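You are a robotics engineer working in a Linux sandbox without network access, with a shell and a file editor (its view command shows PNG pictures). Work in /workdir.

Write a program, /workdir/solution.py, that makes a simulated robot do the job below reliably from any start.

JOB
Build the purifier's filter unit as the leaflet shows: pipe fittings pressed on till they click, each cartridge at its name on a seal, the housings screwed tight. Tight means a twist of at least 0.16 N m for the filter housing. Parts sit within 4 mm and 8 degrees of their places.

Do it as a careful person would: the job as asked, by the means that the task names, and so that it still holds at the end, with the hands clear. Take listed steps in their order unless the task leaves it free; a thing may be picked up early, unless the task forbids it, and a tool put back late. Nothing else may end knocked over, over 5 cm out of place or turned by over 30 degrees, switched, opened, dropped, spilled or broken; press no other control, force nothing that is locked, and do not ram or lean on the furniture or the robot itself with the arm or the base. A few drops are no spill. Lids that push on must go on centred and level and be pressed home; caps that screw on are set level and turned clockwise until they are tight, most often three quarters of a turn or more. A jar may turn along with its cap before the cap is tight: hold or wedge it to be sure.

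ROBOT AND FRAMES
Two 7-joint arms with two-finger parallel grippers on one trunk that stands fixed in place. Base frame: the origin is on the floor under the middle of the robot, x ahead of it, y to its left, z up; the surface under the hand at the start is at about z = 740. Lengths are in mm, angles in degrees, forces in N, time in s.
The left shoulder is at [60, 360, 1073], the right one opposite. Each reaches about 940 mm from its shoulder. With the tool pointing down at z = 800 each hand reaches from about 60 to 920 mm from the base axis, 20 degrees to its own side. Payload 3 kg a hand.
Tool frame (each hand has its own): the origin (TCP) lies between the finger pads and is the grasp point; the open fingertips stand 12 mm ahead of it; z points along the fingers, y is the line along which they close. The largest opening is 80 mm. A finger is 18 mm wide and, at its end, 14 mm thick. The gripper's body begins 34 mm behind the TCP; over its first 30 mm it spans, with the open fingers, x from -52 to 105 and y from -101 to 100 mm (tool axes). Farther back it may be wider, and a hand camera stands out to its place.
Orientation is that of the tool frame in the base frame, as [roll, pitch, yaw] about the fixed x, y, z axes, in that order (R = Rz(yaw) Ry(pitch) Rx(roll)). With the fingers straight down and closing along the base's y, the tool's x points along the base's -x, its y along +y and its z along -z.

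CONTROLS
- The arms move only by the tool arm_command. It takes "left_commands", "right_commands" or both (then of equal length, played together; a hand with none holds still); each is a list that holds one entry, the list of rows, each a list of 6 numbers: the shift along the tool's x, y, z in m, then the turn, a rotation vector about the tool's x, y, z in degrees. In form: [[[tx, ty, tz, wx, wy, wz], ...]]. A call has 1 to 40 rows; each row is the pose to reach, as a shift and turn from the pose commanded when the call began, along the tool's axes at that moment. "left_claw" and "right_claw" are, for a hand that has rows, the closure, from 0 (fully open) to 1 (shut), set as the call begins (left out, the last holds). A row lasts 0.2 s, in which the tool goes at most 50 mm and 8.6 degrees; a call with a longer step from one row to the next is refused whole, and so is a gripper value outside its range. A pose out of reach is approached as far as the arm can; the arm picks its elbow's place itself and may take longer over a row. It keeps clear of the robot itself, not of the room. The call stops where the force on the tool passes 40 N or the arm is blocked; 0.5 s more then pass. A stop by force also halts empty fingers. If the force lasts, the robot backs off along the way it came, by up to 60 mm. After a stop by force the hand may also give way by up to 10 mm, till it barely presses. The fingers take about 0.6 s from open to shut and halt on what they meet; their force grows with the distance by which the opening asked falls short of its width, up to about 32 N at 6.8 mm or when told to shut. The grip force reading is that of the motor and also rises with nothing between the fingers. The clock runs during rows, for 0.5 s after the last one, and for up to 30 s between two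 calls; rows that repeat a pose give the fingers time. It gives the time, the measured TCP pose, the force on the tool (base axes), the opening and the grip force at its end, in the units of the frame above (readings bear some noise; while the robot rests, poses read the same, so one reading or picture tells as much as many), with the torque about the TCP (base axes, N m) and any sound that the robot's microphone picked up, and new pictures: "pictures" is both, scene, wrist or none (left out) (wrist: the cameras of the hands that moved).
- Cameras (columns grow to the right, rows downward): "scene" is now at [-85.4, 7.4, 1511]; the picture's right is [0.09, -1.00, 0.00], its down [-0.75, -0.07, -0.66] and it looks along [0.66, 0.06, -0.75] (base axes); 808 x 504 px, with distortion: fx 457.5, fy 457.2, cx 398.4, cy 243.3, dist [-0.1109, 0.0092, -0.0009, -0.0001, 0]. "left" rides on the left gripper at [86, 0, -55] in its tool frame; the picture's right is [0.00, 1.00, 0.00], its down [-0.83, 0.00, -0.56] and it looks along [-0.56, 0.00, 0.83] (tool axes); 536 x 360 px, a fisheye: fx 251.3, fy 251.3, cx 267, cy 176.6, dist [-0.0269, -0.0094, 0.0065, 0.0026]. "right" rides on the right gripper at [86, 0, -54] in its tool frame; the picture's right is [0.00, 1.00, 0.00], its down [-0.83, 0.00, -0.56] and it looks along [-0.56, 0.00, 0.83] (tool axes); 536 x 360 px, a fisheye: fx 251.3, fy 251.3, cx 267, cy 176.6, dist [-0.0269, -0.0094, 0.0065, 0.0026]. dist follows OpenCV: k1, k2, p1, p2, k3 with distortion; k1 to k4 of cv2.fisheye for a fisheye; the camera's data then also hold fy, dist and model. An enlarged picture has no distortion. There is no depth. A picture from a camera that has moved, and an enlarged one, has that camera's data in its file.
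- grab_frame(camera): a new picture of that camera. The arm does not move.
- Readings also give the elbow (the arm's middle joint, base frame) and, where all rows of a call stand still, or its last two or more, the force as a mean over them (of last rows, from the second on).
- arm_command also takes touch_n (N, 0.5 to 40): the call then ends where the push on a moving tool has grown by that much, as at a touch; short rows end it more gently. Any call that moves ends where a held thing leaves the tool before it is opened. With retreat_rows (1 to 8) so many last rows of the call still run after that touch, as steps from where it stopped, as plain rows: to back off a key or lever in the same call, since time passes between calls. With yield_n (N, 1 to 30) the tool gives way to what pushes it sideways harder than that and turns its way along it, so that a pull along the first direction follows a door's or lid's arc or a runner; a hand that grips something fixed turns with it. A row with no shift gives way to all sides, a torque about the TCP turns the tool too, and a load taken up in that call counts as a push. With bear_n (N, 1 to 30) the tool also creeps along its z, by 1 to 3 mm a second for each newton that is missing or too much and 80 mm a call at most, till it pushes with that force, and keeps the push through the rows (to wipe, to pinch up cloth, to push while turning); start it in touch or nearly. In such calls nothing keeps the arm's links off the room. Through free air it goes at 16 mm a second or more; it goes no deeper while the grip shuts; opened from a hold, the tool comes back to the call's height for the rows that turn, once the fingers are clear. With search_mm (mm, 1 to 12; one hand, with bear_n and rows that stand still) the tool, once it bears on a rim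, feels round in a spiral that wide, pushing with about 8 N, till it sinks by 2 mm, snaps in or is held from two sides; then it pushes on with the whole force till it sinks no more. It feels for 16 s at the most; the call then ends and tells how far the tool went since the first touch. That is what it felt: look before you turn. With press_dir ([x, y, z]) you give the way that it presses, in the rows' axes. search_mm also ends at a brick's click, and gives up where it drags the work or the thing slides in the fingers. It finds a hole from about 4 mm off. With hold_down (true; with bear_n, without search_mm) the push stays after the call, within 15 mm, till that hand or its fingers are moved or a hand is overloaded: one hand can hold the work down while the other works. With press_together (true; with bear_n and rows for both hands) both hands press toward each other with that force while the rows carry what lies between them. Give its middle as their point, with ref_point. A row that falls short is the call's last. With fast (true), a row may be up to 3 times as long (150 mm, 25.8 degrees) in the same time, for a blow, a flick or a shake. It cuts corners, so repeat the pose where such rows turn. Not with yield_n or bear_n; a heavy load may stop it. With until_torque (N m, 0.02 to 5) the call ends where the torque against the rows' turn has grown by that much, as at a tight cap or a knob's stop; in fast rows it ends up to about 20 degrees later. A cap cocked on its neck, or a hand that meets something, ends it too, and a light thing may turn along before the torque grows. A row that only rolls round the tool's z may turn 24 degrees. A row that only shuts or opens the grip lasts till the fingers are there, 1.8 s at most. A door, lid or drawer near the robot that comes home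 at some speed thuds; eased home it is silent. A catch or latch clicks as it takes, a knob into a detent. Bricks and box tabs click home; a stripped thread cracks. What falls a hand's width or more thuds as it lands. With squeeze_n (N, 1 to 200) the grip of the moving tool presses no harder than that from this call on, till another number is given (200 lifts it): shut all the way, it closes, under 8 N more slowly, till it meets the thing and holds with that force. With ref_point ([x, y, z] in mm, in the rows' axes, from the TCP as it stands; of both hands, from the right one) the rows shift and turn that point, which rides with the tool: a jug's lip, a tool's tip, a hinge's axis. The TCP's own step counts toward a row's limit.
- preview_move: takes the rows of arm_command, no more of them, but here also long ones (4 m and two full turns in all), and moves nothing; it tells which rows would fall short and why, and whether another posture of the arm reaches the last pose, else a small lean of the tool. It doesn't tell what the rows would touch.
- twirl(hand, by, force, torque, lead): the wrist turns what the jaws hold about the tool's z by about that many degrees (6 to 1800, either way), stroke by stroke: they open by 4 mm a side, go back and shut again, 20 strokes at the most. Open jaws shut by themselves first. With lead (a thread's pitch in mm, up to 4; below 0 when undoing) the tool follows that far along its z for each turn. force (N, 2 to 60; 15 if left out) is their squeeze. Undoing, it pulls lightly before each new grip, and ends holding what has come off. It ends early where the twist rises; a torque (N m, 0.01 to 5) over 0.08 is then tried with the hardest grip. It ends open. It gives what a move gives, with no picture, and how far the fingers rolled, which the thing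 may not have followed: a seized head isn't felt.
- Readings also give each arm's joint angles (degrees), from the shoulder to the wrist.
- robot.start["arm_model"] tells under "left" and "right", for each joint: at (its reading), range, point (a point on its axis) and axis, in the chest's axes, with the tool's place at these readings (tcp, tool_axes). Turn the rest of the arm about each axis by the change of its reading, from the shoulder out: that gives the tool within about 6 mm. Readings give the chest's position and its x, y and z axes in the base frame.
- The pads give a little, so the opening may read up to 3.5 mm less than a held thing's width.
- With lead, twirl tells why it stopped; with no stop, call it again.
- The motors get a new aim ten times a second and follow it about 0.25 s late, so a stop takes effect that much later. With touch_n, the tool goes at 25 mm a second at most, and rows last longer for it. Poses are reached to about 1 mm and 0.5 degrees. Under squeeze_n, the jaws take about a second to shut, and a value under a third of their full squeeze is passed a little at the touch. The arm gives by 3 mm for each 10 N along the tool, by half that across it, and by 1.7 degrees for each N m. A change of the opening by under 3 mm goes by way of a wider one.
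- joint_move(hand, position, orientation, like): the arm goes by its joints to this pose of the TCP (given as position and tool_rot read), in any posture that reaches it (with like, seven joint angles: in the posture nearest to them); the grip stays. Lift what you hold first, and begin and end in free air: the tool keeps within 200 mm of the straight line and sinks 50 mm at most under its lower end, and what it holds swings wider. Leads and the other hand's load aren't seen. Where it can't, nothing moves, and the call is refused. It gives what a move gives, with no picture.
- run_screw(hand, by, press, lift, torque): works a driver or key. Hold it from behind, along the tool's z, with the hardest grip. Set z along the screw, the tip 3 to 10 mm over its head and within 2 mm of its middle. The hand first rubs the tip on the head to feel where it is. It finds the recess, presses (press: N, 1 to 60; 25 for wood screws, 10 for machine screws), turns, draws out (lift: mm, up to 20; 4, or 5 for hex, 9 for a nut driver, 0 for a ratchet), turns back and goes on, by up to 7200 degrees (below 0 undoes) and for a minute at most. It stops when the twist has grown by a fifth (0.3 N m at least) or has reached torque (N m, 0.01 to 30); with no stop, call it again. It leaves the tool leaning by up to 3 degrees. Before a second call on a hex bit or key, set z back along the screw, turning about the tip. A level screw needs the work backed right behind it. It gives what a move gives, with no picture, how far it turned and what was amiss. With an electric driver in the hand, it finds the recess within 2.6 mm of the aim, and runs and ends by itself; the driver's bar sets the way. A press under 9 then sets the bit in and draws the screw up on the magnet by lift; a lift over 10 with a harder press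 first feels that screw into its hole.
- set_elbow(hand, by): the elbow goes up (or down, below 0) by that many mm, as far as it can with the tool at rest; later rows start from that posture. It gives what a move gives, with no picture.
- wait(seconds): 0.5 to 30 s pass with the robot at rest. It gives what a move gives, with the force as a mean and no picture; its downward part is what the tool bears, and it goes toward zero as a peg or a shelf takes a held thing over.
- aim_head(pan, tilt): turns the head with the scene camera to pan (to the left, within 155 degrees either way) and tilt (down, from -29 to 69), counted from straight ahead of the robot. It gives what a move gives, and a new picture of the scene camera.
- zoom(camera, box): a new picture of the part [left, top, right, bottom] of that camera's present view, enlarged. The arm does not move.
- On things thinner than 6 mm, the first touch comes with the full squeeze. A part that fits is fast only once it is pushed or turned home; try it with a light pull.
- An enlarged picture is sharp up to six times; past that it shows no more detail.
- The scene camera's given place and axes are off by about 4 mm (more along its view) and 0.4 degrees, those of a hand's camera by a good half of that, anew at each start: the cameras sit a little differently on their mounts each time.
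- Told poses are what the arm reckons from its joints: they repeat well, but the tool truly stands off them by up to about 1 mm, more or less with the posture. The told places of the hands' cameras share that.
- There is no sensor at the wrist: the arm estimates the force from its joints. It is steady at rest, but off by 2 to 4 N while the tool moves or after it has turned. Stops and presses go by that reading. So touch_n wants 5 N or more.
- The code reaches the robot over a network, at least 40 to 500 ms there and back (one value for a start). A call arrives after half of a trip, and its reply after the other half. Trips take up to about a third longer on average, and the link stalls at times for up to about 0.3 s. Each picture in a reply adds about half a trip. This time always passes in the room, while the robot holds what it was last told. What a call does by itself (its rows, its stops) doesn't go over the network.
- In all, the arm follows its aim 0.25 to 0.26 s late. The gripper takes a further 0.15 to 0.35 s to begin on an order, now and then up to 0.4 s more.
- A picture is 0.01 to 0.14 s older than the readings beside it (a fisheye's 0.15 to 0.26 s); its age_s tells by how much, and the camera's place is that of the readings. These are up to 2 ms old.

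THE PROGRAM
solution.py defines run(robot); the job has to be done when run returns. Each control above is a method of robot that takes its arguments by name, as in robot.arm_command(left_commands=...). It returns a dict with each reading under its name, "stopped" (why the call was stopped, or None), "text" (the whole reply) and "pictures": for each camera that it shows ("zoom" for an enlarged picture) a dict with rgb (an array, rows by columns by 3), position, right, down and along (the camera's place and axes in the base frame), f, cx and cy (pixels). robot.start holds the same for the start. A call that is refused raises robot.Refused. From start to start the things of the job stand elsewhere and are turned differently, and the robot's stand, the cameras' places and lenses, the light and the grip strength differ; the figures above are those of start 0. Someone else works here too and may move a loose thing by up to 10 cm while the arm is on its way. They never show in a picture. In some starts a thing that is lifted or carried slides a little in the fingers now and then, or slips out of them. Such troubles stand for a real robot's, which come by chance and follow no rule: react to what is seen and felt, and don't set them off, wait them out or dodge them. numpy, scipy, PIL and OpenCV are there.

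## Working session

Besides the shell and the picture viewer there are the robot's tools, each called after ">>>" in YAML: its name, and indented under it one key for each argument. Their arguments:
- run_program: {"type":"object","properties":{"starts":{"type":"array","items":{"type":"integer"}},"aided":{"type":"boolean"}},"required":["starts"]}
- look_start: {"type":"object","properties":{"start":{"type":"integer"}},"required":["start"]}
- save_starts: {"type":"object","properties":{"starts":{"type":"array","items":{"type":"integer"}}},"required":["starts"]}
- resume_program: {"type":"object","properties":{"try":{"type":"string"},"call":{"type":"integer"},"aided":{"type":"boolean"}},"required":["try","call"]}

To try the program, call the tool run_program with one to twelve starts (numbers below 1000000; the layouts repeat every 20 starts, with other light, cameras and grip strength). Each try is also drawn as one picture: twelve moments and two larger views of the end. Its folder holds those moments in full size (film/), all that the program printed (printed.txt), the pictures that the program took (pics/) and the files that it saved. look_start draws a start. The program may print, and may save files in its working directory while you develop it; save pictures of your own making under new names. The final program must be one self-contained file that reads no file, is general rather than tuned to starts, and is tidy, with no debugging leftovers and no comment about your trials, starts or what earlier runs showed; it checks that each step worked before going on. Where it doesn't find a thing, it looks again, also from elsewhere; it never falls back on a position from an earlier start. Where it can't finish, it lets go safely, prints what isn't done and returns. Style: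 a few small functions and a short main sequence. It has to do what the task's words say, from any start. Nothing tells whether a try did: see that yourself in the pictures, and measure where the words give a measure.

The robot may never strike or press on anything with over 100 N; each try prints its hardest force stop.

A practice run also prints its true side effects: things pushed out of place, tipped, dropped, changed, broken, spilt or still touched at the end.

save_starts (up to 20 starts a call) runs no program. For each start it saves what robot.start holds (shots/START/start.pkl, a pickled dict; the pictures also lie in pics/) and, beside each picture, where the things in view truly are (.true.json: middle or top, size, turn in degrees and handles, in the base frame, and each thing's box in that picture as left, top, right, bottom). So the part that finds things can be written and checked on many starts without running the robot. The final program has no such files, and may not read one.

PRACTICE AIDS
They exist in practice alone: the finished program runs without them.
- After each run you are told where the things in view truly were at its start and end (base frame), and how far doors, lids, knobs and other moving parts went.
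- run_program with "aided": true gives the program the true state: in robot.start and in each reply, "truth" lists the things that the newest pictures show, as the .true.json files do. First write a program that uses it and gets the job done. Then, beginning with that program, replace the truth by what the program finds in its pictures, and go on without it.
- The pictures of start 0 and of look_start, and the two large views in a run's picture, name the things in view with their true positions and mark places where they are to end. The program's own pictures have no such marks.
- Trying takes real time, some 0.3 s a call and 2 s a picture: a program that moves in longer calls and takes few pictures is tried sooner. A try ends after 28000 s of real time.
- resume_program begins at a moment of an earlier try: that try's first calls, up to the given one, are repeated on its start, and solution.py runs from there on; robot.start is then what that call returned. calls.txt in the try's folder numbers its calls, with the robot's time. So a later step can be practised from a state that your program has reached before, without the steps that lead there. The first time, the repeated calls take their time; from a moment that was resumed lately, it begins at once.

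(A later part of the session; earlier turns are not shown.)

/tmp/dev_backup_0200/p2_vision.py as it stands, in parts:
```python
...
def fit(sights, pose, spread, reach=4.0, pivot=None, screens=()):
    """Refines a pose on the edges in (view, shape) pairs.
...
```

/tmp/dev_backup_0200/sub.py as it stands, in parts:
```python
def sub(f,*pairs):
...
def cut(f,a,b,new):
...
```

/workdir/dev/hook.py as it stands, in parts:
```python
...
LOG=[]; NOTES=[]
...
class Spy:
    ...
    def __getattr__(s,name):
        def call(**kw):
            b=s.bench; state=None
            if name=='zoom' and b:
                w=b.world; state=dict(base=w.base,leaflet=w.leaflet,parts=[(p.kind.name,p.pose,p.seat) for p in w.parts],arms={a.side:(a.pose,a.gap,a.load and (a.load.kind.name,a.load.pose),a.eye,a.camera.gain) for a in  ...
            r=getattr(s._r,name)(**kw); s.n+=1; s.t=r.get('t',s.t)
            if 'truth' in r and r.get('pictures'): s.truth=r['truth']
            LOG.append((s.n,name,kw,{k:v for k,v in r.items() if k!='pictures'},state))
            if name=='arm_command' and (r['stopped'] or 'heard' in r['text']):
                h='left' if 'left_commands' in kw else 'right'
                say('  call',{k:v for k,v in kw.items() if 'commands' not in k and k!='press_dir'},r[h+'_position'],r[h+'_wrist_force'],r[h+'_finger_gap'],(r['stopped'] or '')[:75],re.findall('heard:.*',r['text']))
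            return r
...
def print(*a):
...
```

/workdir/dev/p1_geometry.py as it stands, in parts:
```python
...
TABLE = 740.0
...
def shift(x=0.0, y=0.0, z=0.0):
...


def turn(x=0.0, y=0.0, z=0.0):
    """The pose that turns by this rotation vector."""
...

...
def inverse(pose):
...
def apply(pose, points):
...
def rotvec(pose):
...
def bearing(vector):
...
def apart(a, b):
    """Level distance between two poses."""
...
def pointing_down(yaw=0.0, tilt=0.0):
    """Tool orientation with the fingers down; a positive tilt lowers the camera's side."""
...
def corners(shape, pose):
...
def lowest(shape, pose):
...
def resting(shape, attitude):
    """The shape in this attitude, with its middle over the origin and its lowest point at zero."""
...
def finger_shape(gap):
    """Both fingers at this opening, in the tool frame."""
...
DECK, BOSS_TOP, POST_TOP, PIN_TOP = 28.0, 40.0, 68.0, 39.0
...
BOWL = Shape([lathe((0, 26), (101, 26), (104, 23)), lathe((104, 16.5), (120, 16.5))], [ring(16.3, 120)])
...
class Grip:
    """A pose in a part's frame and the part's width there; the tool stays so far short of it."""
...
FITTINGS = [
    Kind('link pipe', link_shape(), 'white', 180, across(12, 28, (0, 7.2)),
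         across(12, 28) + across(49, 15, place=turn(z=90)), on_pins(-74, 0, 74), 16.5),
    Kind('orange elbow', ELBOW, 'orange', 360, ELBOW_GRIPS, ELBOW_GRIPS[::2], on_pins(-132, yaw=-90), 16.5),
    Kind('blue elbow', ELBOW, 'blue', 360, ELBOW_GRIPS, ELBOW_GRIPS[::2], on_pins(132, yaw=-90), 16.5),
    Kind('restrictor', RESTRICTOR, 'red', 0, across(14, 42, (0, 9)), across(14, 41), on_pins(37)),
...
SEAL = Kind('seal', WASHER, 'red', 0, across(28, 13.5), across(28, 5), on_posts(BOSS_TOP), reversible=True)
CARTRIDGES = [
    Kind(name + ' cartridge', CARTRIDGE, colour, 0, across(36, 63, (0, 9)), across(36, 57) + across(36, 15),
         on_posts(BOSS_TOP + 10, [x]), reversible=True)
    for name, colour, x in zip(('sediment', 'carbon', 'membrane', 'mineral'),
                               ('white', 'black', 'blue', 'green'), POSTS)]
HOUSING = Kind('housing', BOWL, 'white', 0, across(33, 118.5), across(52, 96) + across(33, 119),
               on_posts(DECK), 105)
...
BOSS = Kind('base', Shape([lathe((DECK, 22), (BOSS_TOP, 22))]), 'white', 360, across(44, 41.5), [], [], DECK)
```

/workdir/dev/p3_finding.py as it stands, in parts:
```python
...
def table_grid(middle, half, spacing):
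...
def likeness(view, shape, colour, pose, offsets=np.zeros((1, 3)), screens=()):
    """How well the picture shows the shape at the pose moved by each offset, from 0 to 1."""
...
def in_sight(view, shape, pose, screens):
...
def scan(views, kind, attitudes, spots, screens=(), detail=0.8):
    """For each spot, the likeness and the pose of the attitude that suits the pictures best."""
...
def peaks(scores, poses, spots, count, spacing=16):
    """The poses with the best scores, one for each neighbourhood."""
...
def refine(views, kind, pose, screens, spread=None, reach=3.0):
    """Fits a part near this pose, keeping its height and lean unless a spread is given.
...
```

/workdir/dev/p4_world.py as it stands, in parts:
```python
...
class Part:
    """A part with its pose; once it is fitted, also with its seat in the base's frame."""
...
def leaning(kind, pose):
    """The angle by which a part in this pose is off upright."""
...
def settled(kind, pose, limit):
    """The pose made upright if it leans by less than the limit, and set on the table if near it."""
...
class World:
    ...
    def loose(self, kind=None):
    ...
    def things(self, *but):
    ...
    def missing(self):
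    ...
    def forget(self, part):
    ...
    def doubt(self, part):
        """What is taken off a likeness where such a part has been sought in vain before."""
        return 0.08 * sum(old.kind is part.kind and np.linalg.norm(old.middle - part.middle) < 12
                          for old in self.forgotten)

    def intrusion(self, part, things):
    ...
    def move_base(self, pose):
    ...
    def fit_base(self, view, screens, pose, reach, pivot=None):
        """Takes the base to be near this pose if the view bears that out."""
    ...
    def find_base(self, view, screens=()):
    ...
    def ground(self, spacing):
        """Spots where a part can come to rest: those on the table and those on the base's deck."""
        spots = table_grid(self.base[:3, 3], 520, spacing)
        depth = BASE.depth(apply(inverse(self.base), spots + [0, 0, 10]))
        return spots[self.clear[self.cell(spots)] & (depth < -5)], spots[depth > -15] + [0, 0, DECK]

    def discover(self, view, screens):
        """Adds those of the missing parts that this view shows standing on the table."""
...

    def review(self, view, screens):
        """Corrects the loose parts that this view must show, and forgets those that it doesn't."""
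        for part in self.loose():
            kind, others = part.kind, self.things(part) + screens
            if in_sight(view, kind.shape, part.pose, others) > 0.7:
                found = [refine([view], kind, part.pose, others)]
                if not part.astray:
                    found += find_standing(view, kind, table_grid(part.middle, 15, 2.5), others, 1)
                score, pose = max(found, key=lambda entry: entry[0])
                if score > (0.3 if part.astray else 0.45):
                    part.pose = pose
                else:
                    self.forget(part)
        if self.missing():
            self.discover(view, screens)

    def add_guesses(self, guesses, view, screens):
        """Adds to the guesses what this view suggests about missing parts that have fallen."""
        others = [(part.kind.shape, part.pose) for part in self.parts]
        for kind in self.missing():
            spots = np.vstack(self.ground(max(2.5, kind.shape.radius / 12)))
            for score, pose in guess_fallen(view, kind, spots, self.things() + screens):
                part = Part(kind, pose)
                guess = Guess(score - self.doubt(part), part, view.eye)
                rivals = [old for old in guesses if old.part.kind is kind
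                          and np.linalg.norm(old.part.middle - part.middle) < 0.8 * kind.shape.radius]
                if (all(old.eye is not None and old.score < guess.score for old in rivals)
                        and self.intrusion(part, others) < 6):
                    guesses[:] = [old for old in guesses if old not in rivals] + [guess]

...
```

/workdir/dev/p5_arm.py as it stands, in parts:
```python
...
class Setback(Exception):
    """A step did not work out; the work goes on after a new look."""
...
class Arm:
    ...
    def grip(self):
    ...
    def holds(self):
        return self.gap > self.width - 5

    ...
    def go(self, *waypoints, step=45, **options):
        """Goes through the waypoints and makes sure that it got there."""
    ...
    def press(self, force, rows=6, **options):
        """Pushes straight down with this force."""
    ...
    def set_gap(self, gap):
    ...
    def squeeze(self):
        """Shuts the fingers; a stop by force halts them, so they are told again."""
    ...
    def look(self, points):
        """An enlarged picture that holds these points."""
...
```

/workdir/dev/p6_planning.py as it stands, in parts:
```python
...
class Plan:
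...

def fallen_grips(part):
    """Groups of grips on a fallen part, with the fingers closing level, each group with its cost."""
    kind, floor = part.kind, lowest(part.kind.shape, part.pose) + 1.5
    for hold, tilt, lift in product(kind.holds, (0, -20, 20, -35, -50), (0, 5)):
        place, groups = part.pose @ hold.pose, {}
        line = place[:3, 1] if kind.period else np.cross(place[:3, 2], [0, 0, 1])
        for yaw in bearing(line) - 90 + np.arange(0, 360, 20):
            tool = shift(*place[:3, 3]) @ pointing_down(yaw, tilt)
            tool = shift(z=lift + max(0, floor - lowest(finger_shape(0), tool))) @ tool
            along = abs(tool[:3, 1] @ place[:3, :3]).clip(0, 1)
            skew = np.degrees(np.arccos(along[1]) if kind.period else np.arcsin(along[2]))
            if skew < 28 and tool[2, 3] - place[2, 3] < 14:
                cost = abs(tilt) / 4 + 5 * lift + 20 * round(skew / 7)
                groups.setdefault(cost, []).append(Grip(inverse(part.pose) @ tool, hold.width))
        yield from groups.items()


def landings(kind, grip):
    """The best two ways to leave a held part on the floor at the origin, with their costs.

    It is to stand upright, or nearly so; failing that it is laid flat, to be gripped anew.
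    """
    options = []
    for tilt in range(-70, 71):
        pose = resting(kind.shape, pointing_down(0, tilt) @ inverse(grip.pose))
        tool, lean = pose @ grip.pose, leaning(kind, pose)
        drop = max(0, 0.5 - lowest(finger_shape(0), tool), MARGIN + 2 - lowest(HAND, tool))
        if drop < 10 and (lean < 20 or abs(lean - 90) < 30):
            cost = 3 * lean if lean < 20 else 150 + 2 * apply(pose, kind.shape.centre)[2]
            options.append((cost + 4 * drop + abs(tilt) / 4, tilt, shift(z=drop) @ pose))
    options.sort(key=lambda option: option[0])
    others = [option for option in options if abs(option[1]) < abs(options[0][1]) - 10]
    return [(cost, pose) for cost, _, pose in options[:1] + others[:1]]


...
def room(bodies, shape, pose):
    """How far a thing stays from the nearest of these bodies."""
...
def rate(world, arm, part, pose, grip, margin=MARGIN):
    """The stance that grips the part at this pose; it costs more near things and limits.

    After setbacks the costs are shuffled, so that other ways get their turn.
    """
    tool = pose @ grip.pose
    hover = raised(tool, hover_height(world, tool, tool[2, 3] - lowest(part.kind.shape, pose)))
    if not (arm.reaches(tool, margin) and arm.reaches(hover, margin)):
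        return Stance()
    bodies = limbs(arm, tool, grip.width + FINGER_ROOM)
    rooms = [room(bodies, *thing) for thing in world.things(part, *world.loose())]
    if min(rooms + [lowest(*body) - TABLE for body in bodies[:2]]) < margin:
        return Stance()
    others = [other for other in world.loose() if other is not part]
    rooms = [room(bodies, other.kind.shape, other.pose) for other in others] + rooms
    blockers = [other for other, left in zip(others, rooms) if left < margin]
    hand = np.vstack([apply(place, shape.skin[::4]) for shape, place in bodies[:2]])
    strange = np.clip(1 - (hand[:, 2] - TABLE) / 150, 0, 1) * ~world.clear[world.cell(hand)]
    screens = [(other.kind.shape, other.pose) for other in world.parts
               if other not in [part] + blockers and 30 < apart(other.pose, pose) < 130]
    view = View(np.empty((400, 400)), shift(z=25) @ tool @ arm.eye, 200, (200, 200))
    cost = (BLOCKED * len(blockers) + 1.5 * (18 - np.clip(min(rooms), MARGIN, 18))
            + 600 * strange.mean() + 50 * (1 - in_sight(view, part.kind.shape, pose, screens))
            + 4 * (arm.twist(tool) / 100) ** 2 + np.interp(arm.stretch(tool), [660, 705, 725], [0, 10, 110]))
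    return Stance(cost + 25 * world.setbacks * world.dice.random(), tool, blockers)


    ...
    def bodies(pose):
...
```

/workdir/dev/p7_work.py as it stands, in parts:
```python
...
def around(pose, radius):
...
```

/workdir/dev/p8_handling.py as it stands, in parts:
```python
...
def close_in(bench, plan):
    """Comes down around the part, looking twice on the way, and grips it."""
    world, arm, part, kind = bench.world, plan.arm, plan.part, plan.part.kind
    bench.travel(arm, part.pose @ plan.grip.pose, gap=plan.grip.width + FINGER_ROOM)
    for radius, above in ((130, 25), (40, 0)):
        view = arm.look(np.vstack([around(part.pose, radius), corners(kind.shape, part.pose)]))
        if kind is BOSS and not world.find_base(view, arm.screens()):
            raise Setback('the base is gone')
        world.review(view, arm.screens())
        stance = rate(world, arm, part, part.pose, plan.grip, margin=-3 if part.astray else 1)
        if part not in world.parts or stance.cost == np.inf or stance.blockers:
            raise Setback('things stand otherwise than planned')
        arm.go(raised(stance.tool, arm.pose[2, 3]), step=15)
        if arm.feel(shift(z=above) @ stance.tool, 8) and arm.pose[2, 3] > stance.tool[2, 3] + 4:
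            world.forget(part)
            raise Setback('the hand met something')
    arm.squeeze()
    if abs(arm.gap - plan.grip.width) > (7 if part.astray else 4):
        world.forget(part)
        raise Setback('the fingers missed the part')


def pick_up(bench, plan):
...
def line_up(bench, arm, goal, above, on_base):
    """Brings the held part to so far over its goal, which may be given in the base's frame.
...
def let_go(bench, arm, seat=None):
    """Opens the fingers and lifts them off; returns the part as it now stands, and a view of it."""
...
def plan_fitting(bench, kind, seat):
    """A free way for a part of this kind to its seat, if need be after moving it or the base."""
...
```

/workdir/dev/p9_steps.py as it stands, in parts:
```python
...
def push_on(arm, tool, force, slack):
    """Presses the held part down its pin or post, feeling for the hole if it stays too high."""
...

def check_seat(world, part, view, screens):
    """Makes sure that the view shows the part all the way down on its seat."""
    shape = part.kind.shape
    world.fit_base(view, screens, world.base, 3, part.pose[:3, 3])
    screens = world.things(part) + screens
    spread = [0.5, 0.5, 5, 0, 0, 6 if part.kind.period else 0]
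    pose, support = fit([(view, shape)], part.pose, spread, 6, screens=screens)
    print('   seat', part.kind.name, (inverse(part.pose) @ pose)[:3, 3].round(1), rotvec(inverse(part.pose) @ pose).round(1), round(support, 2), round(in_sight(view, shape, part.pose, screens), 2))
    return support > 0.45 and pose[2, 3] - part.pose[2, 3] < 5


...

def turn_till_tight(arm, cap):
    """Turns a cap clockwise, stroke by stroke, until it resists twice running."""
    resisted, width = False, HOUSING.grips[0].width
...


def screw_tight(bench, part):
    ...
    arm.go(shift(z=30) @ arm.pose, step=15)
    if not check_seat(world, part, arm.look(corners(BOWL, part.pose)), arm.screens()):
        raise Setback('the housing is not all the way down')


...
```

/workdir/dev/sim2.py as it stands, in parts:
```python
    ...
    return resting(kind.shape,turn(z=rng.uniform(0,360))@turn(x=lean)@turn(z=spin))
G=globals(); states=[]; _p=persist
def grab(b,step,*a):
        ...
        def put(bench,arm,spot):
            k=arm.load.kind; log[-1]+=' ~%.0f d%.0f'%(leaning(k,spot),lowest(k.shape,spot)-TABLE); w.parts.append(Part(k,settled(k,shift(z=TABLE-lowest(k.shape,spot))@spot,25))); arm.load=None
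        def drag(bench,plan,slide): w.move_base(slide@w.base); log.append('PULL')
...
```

```bash
cd /workdir; for s in 47 57 63; do echo "== $s"; awk '/PICK seal/{f=1} f{print}' runs/014_start$s/dev.txt | grep -E "pushed|FORGET|setback|GUESS|seat|until" | sed 's/stopped in row \([0-9]*\) .*/stop \1/; s/call {.bear_n.: 6, .until_torque.: 0.3}//' | cut -c1-110 | paste -sd'|' | sed 's/  */ /g' | fold -w 4000; done; grep -h " seat " runs/014*/dev.txt | awk '{print $4,$(NF-1),$NF}' | sort | awk '{a[$1]=a[$1]" "$2"/"$3} END{for(k in a) print k,a[k]}'
```

```text
== 47
[398 757s] pushed [ 0.47 -0.02 0.89] |[402 762s] seat seal [-0.5 0.3 0.8] [-0. -0. -0.] 0.99 0.55|[422 799s] pushed [-0.02 0.26 1.46] |[426 803s] seat seal [0.2 0.3 0.6] [-0. 0. -0.] 1.0 0.58|[447 855s] pushed [-4.64 -1.62 1. ] |[451 859s] seat seal [ 0. -0. 1.] [ 0. 0. -0.] 0.58 0.52|[474 905s] pushed [-0.26 -0.43 0.4 ] |[478 910s] seat seal [ 0.1 -0.4 0.5] [ 0. 0. -0.] 1.0 0.48|[501 950s] pushed [0.04 0.23 1.98] |[505 954s] seat sediment cartridge [-0.1 0.2 1.8] [ 0. -0. 0.] 0.94 0.92|[525 984s] pushed [0.3 0.18 1.06] |[529 988s] seat carbon cartridge [-0. 0.4 1.3] [ 0. -0. -0.] 0.96 0.9|[534 996s] FORGET housing [452. -33. 800.]|[550 1023s] pushed [0.54 0.1 1.27] |[554 1028s] seat membrane cartridge [-0.3 -0.1 1.5] [ 0. -0. -0.] 0.97 0.93|[578 1070s] pushed [ 0.6 -0.28 1.77] |[581 1073s] seat mineral cartridge [0.2 0. 1.9] [ 0. -0. -0.] 0.96 0.92|[601 1103s] pushed [-0.25 -0.14 8.24] |[630 1164s] [697.6, 295.3, 886.1] [5.0, 1.3, 2.6] 33.3 stop 6|[634 1170s] [698.1, 295.4, 886.3] [4.0, 0.2, 1.8] 33.0 stop 3|[637 1172s] seat housing [ 0. -0.1 0.1] [0. 0. 0.] 0.82 0.33|[656 1203s] pushed [-0.3 -0.21 7.44] |[667 1223s] [696.6, 221.9, 892.6] [-0.6, 2.0, 1.3] 32.8 stop 16|[683 1262s] [696.2, 221.5, 886.3] [0.8, 0.9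, 3.6] 33.0 stop 8|[687 1268s] [697.6, 220.4, 886.3] [1.3, 2.3, 2.5] 33.0 stop 3|[690 1270s] seat housing [-0.2 -0.3 -0.3] [ 0. -0. -0.] 0.77 0.35|[708 1299s] pushed [-0.23 -0.24 7.06] |[737 1358s] [695.2, 147.5, 887.5] [2.9, -2.4, 2.2] 33.0 stop 6|[741 1364s] [695.6, 147.3, 887.4] [4.5, -3.4, 0.6] 33.0 stop 3|[744 1366s] seat housing [-0.2 -0.2 -0.3] [ 0. -0. 0.] 0.73 0.35|[765 1405s] pushed [-0.17 -0.39 8.13] |[793 1461s] [693.0, 73.1, 887.8] [-1.7, -3.0, 2.6] 32.8 stop 6|[797 1466s] [692.5, 73.4, 887.6] [0.0, -2.7, 1.4] 33.0 stop 2|[800 1469s] seat housing [ 0.6 -0.2 -1.6] [0. 0. 0.] 0.74 0.33
== 57
[296 592s] pushed [0.31 0.09 0.52] |[300 596s] seat seal [0. 0.2 0.9] [-0. 0. 0.] 1.0 0.48|[321 634s] pushed [-0.49 -1.15 1.17] |[324 637s] seat seal [-0.5 -0.4 0.6] [ 0. -0. 0.] 1.0 0.58|[347 679s] pushed [ 0.17 -0.27 0.37] |[351 683s] seat seal [-0.1 -0.3 0.4] [ 0. -0. -0.] 1.0 0.58|[364 706s] setback: stop 14|[388 749s] pushed [0.13 1.24 0.48] |[391 752s] seat seal [ 0.6 -0.1 0.4] [-0. 0. -0.] 1.0 0.55|[413 788s] pushed [-0.37 0.39 1.19] |[417 792s] seat sediment cartridge [-0.2 -0.1 1.5] [-0. -0. -0.] 0.97 0.9|[440 845s] pushed [-0.89 -1.55 -1.2 ] |[444 849s] seat carbon cartridge [-0.2 0. 0.2] [ 0. -0. -0.] 0.7 0.92|[458 869s] FORGET housing [ 702. -235. 800.]|[464 878s] pushed [-0.07 0.52 0.49] |[467 881s] seat membrane cartridge [-0. 0.1 0.9] [-0. -0. -0.] 0.96 0.95|[492 923s] pushed [-0.9 0.3 1.44] |[495 926s] seat mineral cartridge [-0.4 0.5 1.2] [ 0. -0. -0.] 0.94 0.93|[517 962s] pushed [-0.23 -0.76 7.85] |[540 1007s] [648.0, -57.6, 890.2] [-1.5, -1.3, 0.1] 32.9 stop 18|[545 1017s] [649.4, -59.2, 889.7] [-0.2, -0.1, -0.1] 32.9 stop 7|[549 1021s] [649.1, -58.7, 889.5] [1.7, 0.6, -0.6] 32.7 stop 2|[552 1024s] seat housing [-0.4 -0.3 0.1] [ 0. -0. 0.] 0.76 0.37|[570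 1051s] pushed [-0.17 -0.3 7.54] |[599 1107s] [668.1, 13.6, 888.1] [0.6, 2.1, 0.5] 32.9 stop 6|[603 1112s] [668.1, 13.3, 888.3] [2.4, 1.1, -1.3] 32.9 stop 2|[606 1114s] seat housing [-0. -0.2 -0. ] [0. 0. 0.] 0.76 0.33|[626 1150s] pushed [-0.96 1.05 7.48] |[655 1206s] [687.5, 85.5, 888.5] [1.5, 0.6, -1.2] 32.9 stop 6|[659 1210s] [688.5, 85.1, 888.5] [0.4, 1.8, -1.5] 32.9 stop 2|[662 1213s] seat housing [-0.3 -0.3 -0.5] [ 0. -0. 0.] 0.76 0.37|[680 1239s] pushed [-1.11 1.16 8.41] |[708 1293s] [707.3, 156.3, 885.0] [-0.2, 2.7, -0.5] 32.9 stop 6|[712 1297s] [708.2, 156.4, 885.6] [-1.7, 3.0, -1.5] 32.9 stop 2|[715 1300s] seat housing [ 0.1 -0.1 -0.6] [ 0. -0. 0.] 0.77 0.37
== 63
[391 673s] FORGET seal [657. 253. 745.]|[391 673s] setback: things stand otherwise than planned|[415 717s] pushed [ 0.04 -0.12 0.39] |[419 722s] seat seal [ 0.3 -0.2 0.7] [0. 0. 0.] 1.0 0.53|[439 753s] pushed [ 0.46 -0.5 0.58] |[443 757s] seat seal [ 0.3 -0.1 1. ] [ 0. 0. -0.] 1.0 0.5|[466 797s] pushed [-0.11 0.16 0.22] |[470 801s] seat seal [0.2 0.4 1. ] [-0. 0. -0.] 0.99 0.52|[493 842s] pushed [0.25 0.35 1.09] |[497 846s] seat seal [-0.1 0.5 0.9] [-0. -0. 0.] 1.0 0.6|[518 877s] pushed [-0.33 -0.37 1.06] |[522 881s] seat sediment cartridge [-0.2 0.1 1.3] [ 0. -0. -0.] 0.97 0.93|[542 908s] pushed [0.42 0.03 0.48] |[546 912s] seat carbon cartridge [-0. -0.4 1.1] [ 0. -0. -0.] 0.97 0.95|[567 957s] pushed [ 1.46 1.33 -0.87] |[571 961s] seat membrane cartridge [-0. -0.2 1.1] [ 0. -0. 0.] 0.96 0.93|[593 996s] pushed [-0.21 0.48 0.43] |[597 1001s] seat mineral cartridge [-0.5 0.4 1.2] [-0. -0. -0.] 0.97 0.9|[619 1036s] pushed [ 0.26 -0.34 7.26] |[648 1093s] [721.7, 154.5, 889.9] [1.1, 0.3, 0.4] 32.9 stop 5|[652 1098s] [722.1, 154.3, 889.7] [0.0, 1.3, 0.0] 32.9 stop 2|[655 1101s] seat housing [-0.3 -0. -0.4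] [ 0. -0. 0.] 0.74 0.37|[673 1129s] pushed [-0.45 0.2 7.52] |[702 1187s] [731.3, 80.9, 889.1] [2.9, 1.1, -0.3] 32.9 stop 6|[706 1192s] [732.3, 80.9, 889.6] [0.2, 0.1, 0.4] 33.2 stop 2|[709 1194s] seat housing [ 0. -0.2 -0.9] [ 0. 0. -0.] 0.78 0.33|[730 1231s] pushed [-0.13 0.11 7.37] |[759 1285s] [742.2, 7.2, 889.2] [-0.1, 1.3, -0.7] 32.9 stop 5|[763 1290s] [740.8, 7.8, 890.1] [-0.2, 1.1, 0.0] 32.9 stop 2|[766 1292s] seat housing [ 0.4 -0.3 0.4] [ 0. -0. -0.] 0.77 0.37|[785 1321s] pushed [ 0.23 -0.22 8.79] |[811 1373s] [750.7, -65.2, 887.5] [0.2, -0.3, 0.8] 33.2 stop 6|[815 1378s] [750.9, -65.4, 887.4] [-1.3, -1.4, 1.3] 32.9 stop 2|[818 1380s] seat housing [0. 0.1 0. ] [-0. -0. -0.] 0.76 0.37
sediment  0.94/0.92 0.97/0.9 0.97/0.93
orange  0.77/0.8 0.8/0.8 0.93/0.75
membrane  0.96/0.93 0.96/0.95 0.97/0.93
restrictor  0.84/0.77 0.85/0.72 0.87/0.75
mineral  0.94/0.93 0.96/0.92 0.97/0.9
link  0.18/0.5 0.77/0.48 0.86/0.5 0.87/0.47 0.88/0.48 0.88/0.48 0.9/0.47 0.91/0.48 0.92/0.47 0.92/0.47 0.92/0.48 0.94/0.48
carbon  0.7/0.92 0.96/0.9 0.97/0.95
seal  0.58/0.52 0.99/0.52 0.99/0.55 1.0/0.48 1.0/0.48 1.0/0.5 1.0/0.53 1.0/0.55 1.0/0.58 1.0/0.58 1.0/0.58 1.0/0.6
housing  0.73/0.35 0.74/0.33 0.74/0.37 0.76/0.33 0.76/0.37 0.76/0.37 0.76/0.37 0.77/0.35 0.77/0.37 0.77/0.37 0.78/0.33 0.82/0.33
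blue  0.74/0.75 0.81/0.8 0.9/0.75
```

View /workdir/runs/014_start57/film.png

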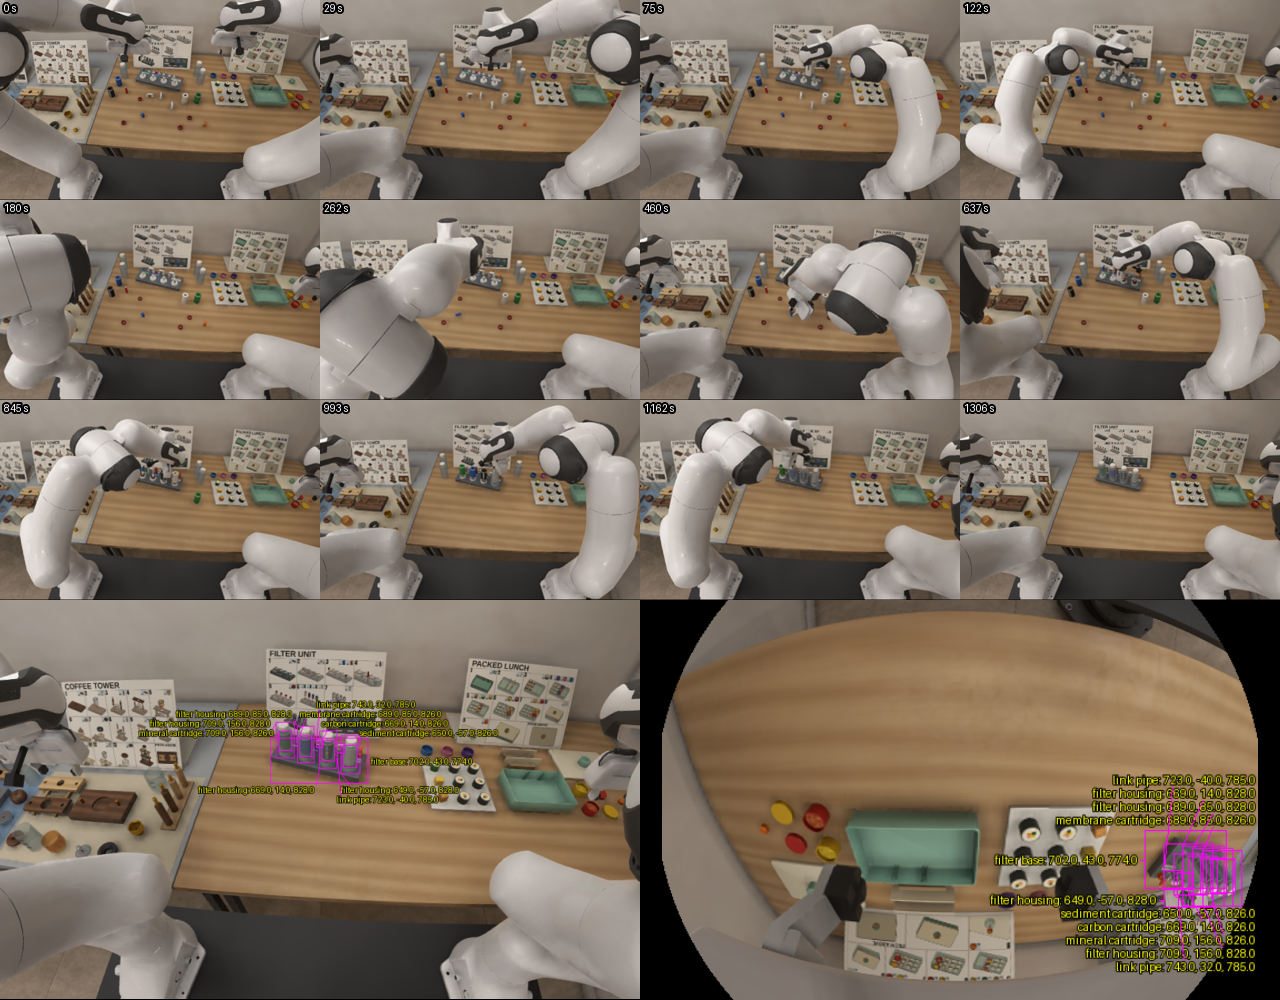

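```bash
cd /workdir/dev
cat > /tmp/e5.py <<'EOF'
exec(open('/workdir/dev/sub.py').read())
cut('p4_world.py','    def review(','    def add_guesses','''    def relocate(self, part, view, screens):
        """Looks for a loose part near its place and corrects that; returns the likeness."""
        kind, others = part.kind, self.things(part) + screens
        spots = table_grid((0, 0), 15, 2.5) * [1, 1, 0] + part.pose[:3, 3]
        attitudes = [turn(z=yaw) @ turn(*rotvec(part.pose)) for yaw in range(0, kind.period or 1, 15)]
        seeds = [part.pose] + peaks(*scan([view], kind, attitudes, spots, others), spots, 1)
        score, pose = max((refine([view], kind, seed, others) for seed in seeds), key=lambda entry: entry[0])
        part.pose = pose if score > 0.45 else part.pose
        return score

    def review(self, view, screens, but=None):
        """Corrects the loose parts that this view shows well, and drops those that are gone."""
        for part in self.loose():
            sight = in_sight(view, part.kind.shape, part.pose, self.things(part) + screens)
            ray = view.eye - part.middle
            if part is not but and sight > 0.7 and ray[2] > 0.55 * np.linalg.norm(ray):
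                if self.relocate(part, view, screens) < 0.3 and sight > 0.85:
                    self.parts.remove(part)
        if self.missing():
            self.discover(view, screens)

''')
sub('p4_world.py',
('''        return 0.08 * sum(old.kind is part.kind and np.linalg.norm(old.middle - part.middle) < 12
                          for old in self.forgotten)
''','''        near = [old for old in self.forgotten
                if old.kind is part.kind and np.linalg.norm(old.middle - part.middle) < 12]
        return 0.08 * min(len(near), 3)
'''),
('''        spots = table_grid(self.base[:3, 3], 520, spacing)
''','''        spots = table_grid(self.base[:3, 3], 520, spacing)
        behind, beside, _ = apply(inverse(self.leaflet), spots).T
        spots = spots[(behind < -4) | (abs(beside) > 215)]
'''))
sub('p5_arm.py',('return self.gap > self.width - 5','return self.gap > 4'))
cut('p6_planning.py','def fallen_grips(','def landings(','''def holds_on(part):
    """Yields the cost, a level frame and the width for each way of closing on a fallen part.

    The kind's own holds come first; any grip around the middle serves to get it out of a corner.
    """
    kind = part.kind
    for hold, offset in product(kind.holds, range(0, 360, 20)):
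        place = part.pose @ hold.pose
        line = place[:3, 1] if kind.period else np.cross(place[:3, 2], [0, 0, 1])
        frame = shift(*place[:3, 3]) @ turn(z=bearing(line) - 90 + offset)
        along = abs(frame[:3, 1] @ place[:3, :3]).clip(0, 1)
        skew = np.degrees(np.arccos(along[1]) if kind.period else np.arcsin(along[2]))
        if skew < 28:
            yield 20 * round(skew / 7), frame, hold.width
    for offset, aside in product(range(0, 360, 15), (0, -7, 7)):
        frame = shift(*part.middle) @ turn(z=bearing(part.pose[:, 2]) + offset)
        span = apply(inverse(frame) @ part.pose, kind.shape.corners)[:, 1]
        if np.ptp(span) < 73:
            cost = 300 + 5 * abs(aside) + 30 * (offset % 90 > 0)
            yield cost, frame @ shift(aside, (span.min() + span.max()) / 2), np.ptp(span)


def fallen_grips(part):
    """Groups of grips on a fallen part, with the fingers closing level, each group with its cost."""
    floor, groups = lowest(part.kind.shape, part.pose) + 1.5, {}
    for (cost, frame, width), tilt, lift in product(holds_on(part), (0, -20, 20, -35, -50), (0, 5, 10, 16)):
        tool = frame @ pointing_down(0, tilt)
        tool = shift(z=lift + max(0, floor - lowest(finger_shape(0), tool))) @ tool
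        if tool[2, 3] - frame[2, 3] < 11 + min(width, part.kind.shape.high[1] * 2) / 6:
            key = cost + abs(tilt) / 4 + 5 * lift, tilt, cost < 300 and width
            groups.setdefault(key, []).append(Grip(inverse(part.pose) @ tool, width))
    return [(key[0], groups[key]) for key in sorted(groups)]


''')
sub('p6_planning.py',('''    rooms = [room(bodies, *thing) for thing in world.things(part, *world.loose())]
''','''    bodies += [(finger_shape(round(grip.width) - 4), bodies[0][1])] if margin <= 0 else []
    rooms = [room(bodies, *thing) for thing in world.things(part, *world.loose())]
'''))
sub('p8_handling.py',
('''        world.review(view, arm.screens())
        stance = rate(world, arm, part, part.pose, plan.grip, margin=-3 if part.astray else 1)
        if part not in world.parts or stance.cost == np.inf or stance.blockers:
''','''        if kind is not BOSS and world.relocate(part, view, arm.screens()) < 0.3:
            world.forget(part)
            raise Setback(f'the {kind.name} is not where it was')
        world.review(view, arm.screens(), but=part)
        stance = rate(world, arm, part, part.pose, plan.grip, margin=-3 if part.astray else 1)
        if stance.cost == np.inf or stance.blockers:
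'''),
('''    if abs(arm.gap - plan.grip.width) > (7 if part.astray else 4):''',
 '''    if not -(plan.grip.width / 2 if part.astray else 4) < arm.gap - plan.grip.width < 5:'''))
cut('p9_steps.py','def check_seat(','def turn_till_tight','''def click_home(arm, tool):
    """Makes sure that a fitting has clicked and stays fast when the fingers open.

    One that has tipped in the fingers rights itself on its pin, and is then pressed again.
    """
    def fast():
        return arm.heard.rfind('snap') > arm.heard.rfind('pop')

    for _ in range(4):
        arm.set_gap(arm.width + 8)
        if fast():
            return
        arm.go(shift(z=1.5) @ tool, step=5)
        arm.squeeze()
        arm.press(20)
    if not fast():
        raise Setback('no click was heard')


def is_seated(world, part, view, screens):
    """Whether the view shows the part all the way down on its seat."""
    shape, screens = part.kind.shape, world.things(part) + screens
    pose, support = fit([(view, shape)], part.pose, [1, 1, 5, 0, 0, 0], 6, screens=screens)
    print('   seat', part.kind.name, (inverse(part.pose) @ pose)[:3, 3].round(1), round(support, 2))
    return support > 0.4 and pose[2, 3] - part.pose[2, 3] < 5


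def install(bench, kind, seat):
    """Brings a part of this kind to its seat and presses it on; returns the part."""
    world, plan = bench.world, plan_fitting(bench, kind, seat)
    arm, goal = plan.arm, inverse(world.base) @ plan.goal
    pick_up(bench, plan)
    entry = (POST_TOP if kind is SEAL or kind in CARTRIDGES else BOSS_TOP) - seat[2, 3]
    tool = line_up(bench, arm, goal, entry + 7, on_base=True)
    arm.heard = ''
    push_on(arm, tool, 20 if kind in FITTINGS else 7, 10 if kind is HOUSING else 3.5)
    if apart(arm.pose, tool) > 3:
        dragged = shift(*(arm.pose - tool)[:2, 3])
        world.move_base(dragged @ world.base)
        tool = dragged @ tool
    if kind in FITTINGS:
        click_home(arm, tool)
    part, view = let_go(bench, arm, goal)
    world.fit_base(view, arm.screens(), world.base, 3, part.middle) or world.find_base(view, arm.screens())
    if kind in [SEAL] + CARTRIDGES and not is_seated(world, part, view, arm.screens()):
        world.parts.remove(part)
        raise Setback(f'the {kind.name} is not on its seat')
    return part


''')
sub('p9_steps.py',('''    if not check_seat(world, part, arm.look(corners(BOWL, part.pose)), arm.screens()):
''','''    view = arm.look(np.vstack([around(part.pose, 50), corners(BOWL, part.pose)]))
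    world.fit_base(view, arm.screens(), world.base, 3, part.middle)
    if not is_seated(world, part, view, arm.screens()):
'''))
sub('hook.py',('''            b=s.bench; state=None
''','''            b=s.bench; state=None
            if time.time()-T0>REAL: raise Done
'''),('LOG=[];','T0=time.time(); REAL=3000; LOG=[];'))
sub('sim2.py',("w.parts.append(Part(k,settled(k,shift(z=TABLE-lowest(k.shape,spot))@spot,25)))","w.parts.append(Part(k,settled(k,topple(k,spot),25)))"),
("G=globals(); states","""def topple(k,P):
    if leaning(k,P)<25: return P
    A=turn(*rotvec(P)); c=apply(P,k.shape.centre)
    for _ in range(80): A=min((resting(k.shape,turn(*s)@A) for s in ((0,0),(1,0),(-1,0),(0,1),(0,-1))),key=lambda p:apply(p,k.shape.centre)[2])
    return shift(c[0],c[1],TABLE)@A
G=globals(); states"""))
EOF
python3 /tmp/e5.py; cd ..; export OMP_NUM_THREADS=1 OPENBLAS_NUM_THREADS=1; (timeout 570 python3 dev/sim2.py 0 0 1 2 3 4 5 > dev/o1.txt 2>&1 & timeout 570 python3 dev/sim2.py 0 10 11 12 16 17 18 > dev/o2.txt 2>&1; wait); grep -v " OK " dev/o1.txt dev/o2.txt -h | cut -c1-170
```

```text
   0 blue elbo table [  -1. -107.    9.] lean 95 ok blu t20 c517 ~95 d0|blu t20 c203 ~17 d0 11s
   0 orange el deck [-64. -18.  38.] lean 95 ok ora t0 c290 ~95 d0|ora t20 c99 ~16 d0 5s
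   0 link pipe table [ 31. -99.  17.] lean 180 ok lin t20 c262 ~119 d1|lin t-50 c126 ~20 d0 10s
   1 link pipe table [ -92. -105.   17.] lean 180 ok lin t20 c234 ~119 d0|lin t0 c249 ~108 d0|lin t-50 c150 ~19 d3 22s
   1 link pipe table [  63. -165.   17.] lean 180 ok lin t-50 c210 ~119 d2|lin t-50 c112 ~19 d0 14s
   2 orange el table [  -9. -187.   12.] lean 95 ok mem t0 c24 ~0 d0|ora t-50 c69 ~10 d0 6s
   2 mineral c table [143.  81.  18.] lean 90 ok hou t15 c47 ~0 d0|min t20 c388 ~90 d0|min t20 c32 ~0 d0 4s
   2 blue elbo table [124. -81.   8.] lean 95 ok sed t0 c14 ~0 d0|blu t20 c545 ~97 d0|blu t20 c102 ~15 d0 15s
   2 link pipe table [ -81. -170.    8.] lean 97 ok lin t-20 c215 ~111 d0|lin t-50 c115 ~19 d0 8s
   3 orange el table [-66.  79.  12.] lean 95 ok hou t0 c20 ~0 d0|ora t-20 c374 ~90 d0|ora t20 c85 ~16 d0 7s
   3 housing table [193.  54.  26.] lean 90 ok hou t15 c44 ~0 d0|hou t0 c119 ~20 d0 6s
   3 link pipe table [   2. -214.   17.] lean 180 ok lin t20 c214 ~120 d4|lin t-50 c124 ~19 d3 12s
   4 housing table [192.  12.  26.] lean 90 ok hou t15 c48 ~0 d0|hou t0 c133 ~20 d0 3s
   4 link pipe table [  19. -122.   17.] lean 180 ok lin t20 c244 ~119 d4|lin t-50 c107 ~20 d0 8s
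   4 housing table [223. -22.  26.] lean 90 ok hou t0 c289 ~90 d0|hou t20 c34 ~0 d0 4s
   4 housing table [-245.   33.   26.] lean 90 ok hou t0 c23 ~0 d0|hou t20 c76 ~0 d0 5s
   4 mineral c table [154. -82.  18.] lean 90 ok hou t0 c12 ~0 d0|min t20 c153 ~0 d0 3s
   5 housing table [-260.   20.   26.] lean 90 ok hou t0 c37 ~0 d0|hou t20 c96 ~0 d0 6s
   5 link pipe deck [-40. -44.  46.] lean 180 ok lin t20 c248 ~120 d4|lin t-50 c115 ~19 d3 7s
   5 restricto table [ 81. -90.   8.] lean 92 ok sed t0 c12 ~0 d0|res t-35 c289 ~93 d0|res t-50 c42 ~2 d0 5s
fails 0 of 48
   10 housing table [204.  84.  26.] lean 90 ok hou t0 c298 ~90 d0|hou t-20 c71 ~0 d0 2s
   10 housing table [-244.  -18.   26.] lean 90 ok hou t0 c233 ~90 d0|hou t20 c33 ~0 d0 3s
   11 link pipe table [-135.  -92.    8.] lean 97 ok lin t0 c502 ~97 d0|lin t-50 c113 ~17 d0 11s
   11 link pipe deck [-137.  -59.   46.] lean 180 ok lin t20 c237 ~119 d4|lin t-50 c91 ~19 d0 7s
   11 sediment  table [  80. -105.   18.] lean 90 ok sed t0 c283 ~90 d0|sed t20 c55 ~0 d0 3s
   12 orange el table [-128.   72.    9.] lean 95 ok hou t0 c25 ~0 d0|ora t0 c580 ~95 d0|ora t20 c147 ~16 d0 7s
   12 link pipe table [ -30. -145.    8.] lean 97 ok lin t-20 c212 ~111 d0|lin t0 c172 ~100 d0|lin t-20 c181 ~111 d0|lin t-50 c118 ~20 d0 21s
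   16 link pipe table [  56. -152.   17.] lean 180 ok lin t-35 c231 ~120 d0|lin t0 c248 ~114 d0|lin t0 c184 ~100 d0|lin t-50 c115 ~20 d0 19s
   16 sediment  table [  89. -115.   18.] lean 90 ok hou t0 c7 ~0 d0|sed t20 c84 ~0 d0 7s
   16 restricto table [ 43. 113.   8.] lean 92 ok res t-20 c596 ~87 d0|res t20 c97 ~13 d0 3s
   17 link pipe deck [-10.  55.  46.] lean 180 ok lin t-35 c255 ~120 d0|lin t0 c229 ~107 d0|lin t-50 c118 ~19 d3 19s
   17 link pipe table [-102.  107.   17.] lean 180 ok lin t20 c270 ~119 d1|lin t-50 c120 ~20 d0 11s
   18 blue elbo deck [ 13. -22.  41.] lean 95 ok blu t0 c542 ~95 d0|blu t-50 c98 ~12 d0 7s
   18 link pipe table [ 42. 102.  17.] lean 180 ok lin t-50 c295 ~119 d0|lin t-50 c110 ~19 d0 7s
   18 mineral c table [-225.  -56.   18.] lean 90 ok hou t0 c12 ~0 d0|min t20 c56 ~0 d0 2s
fails 0 of 48
```

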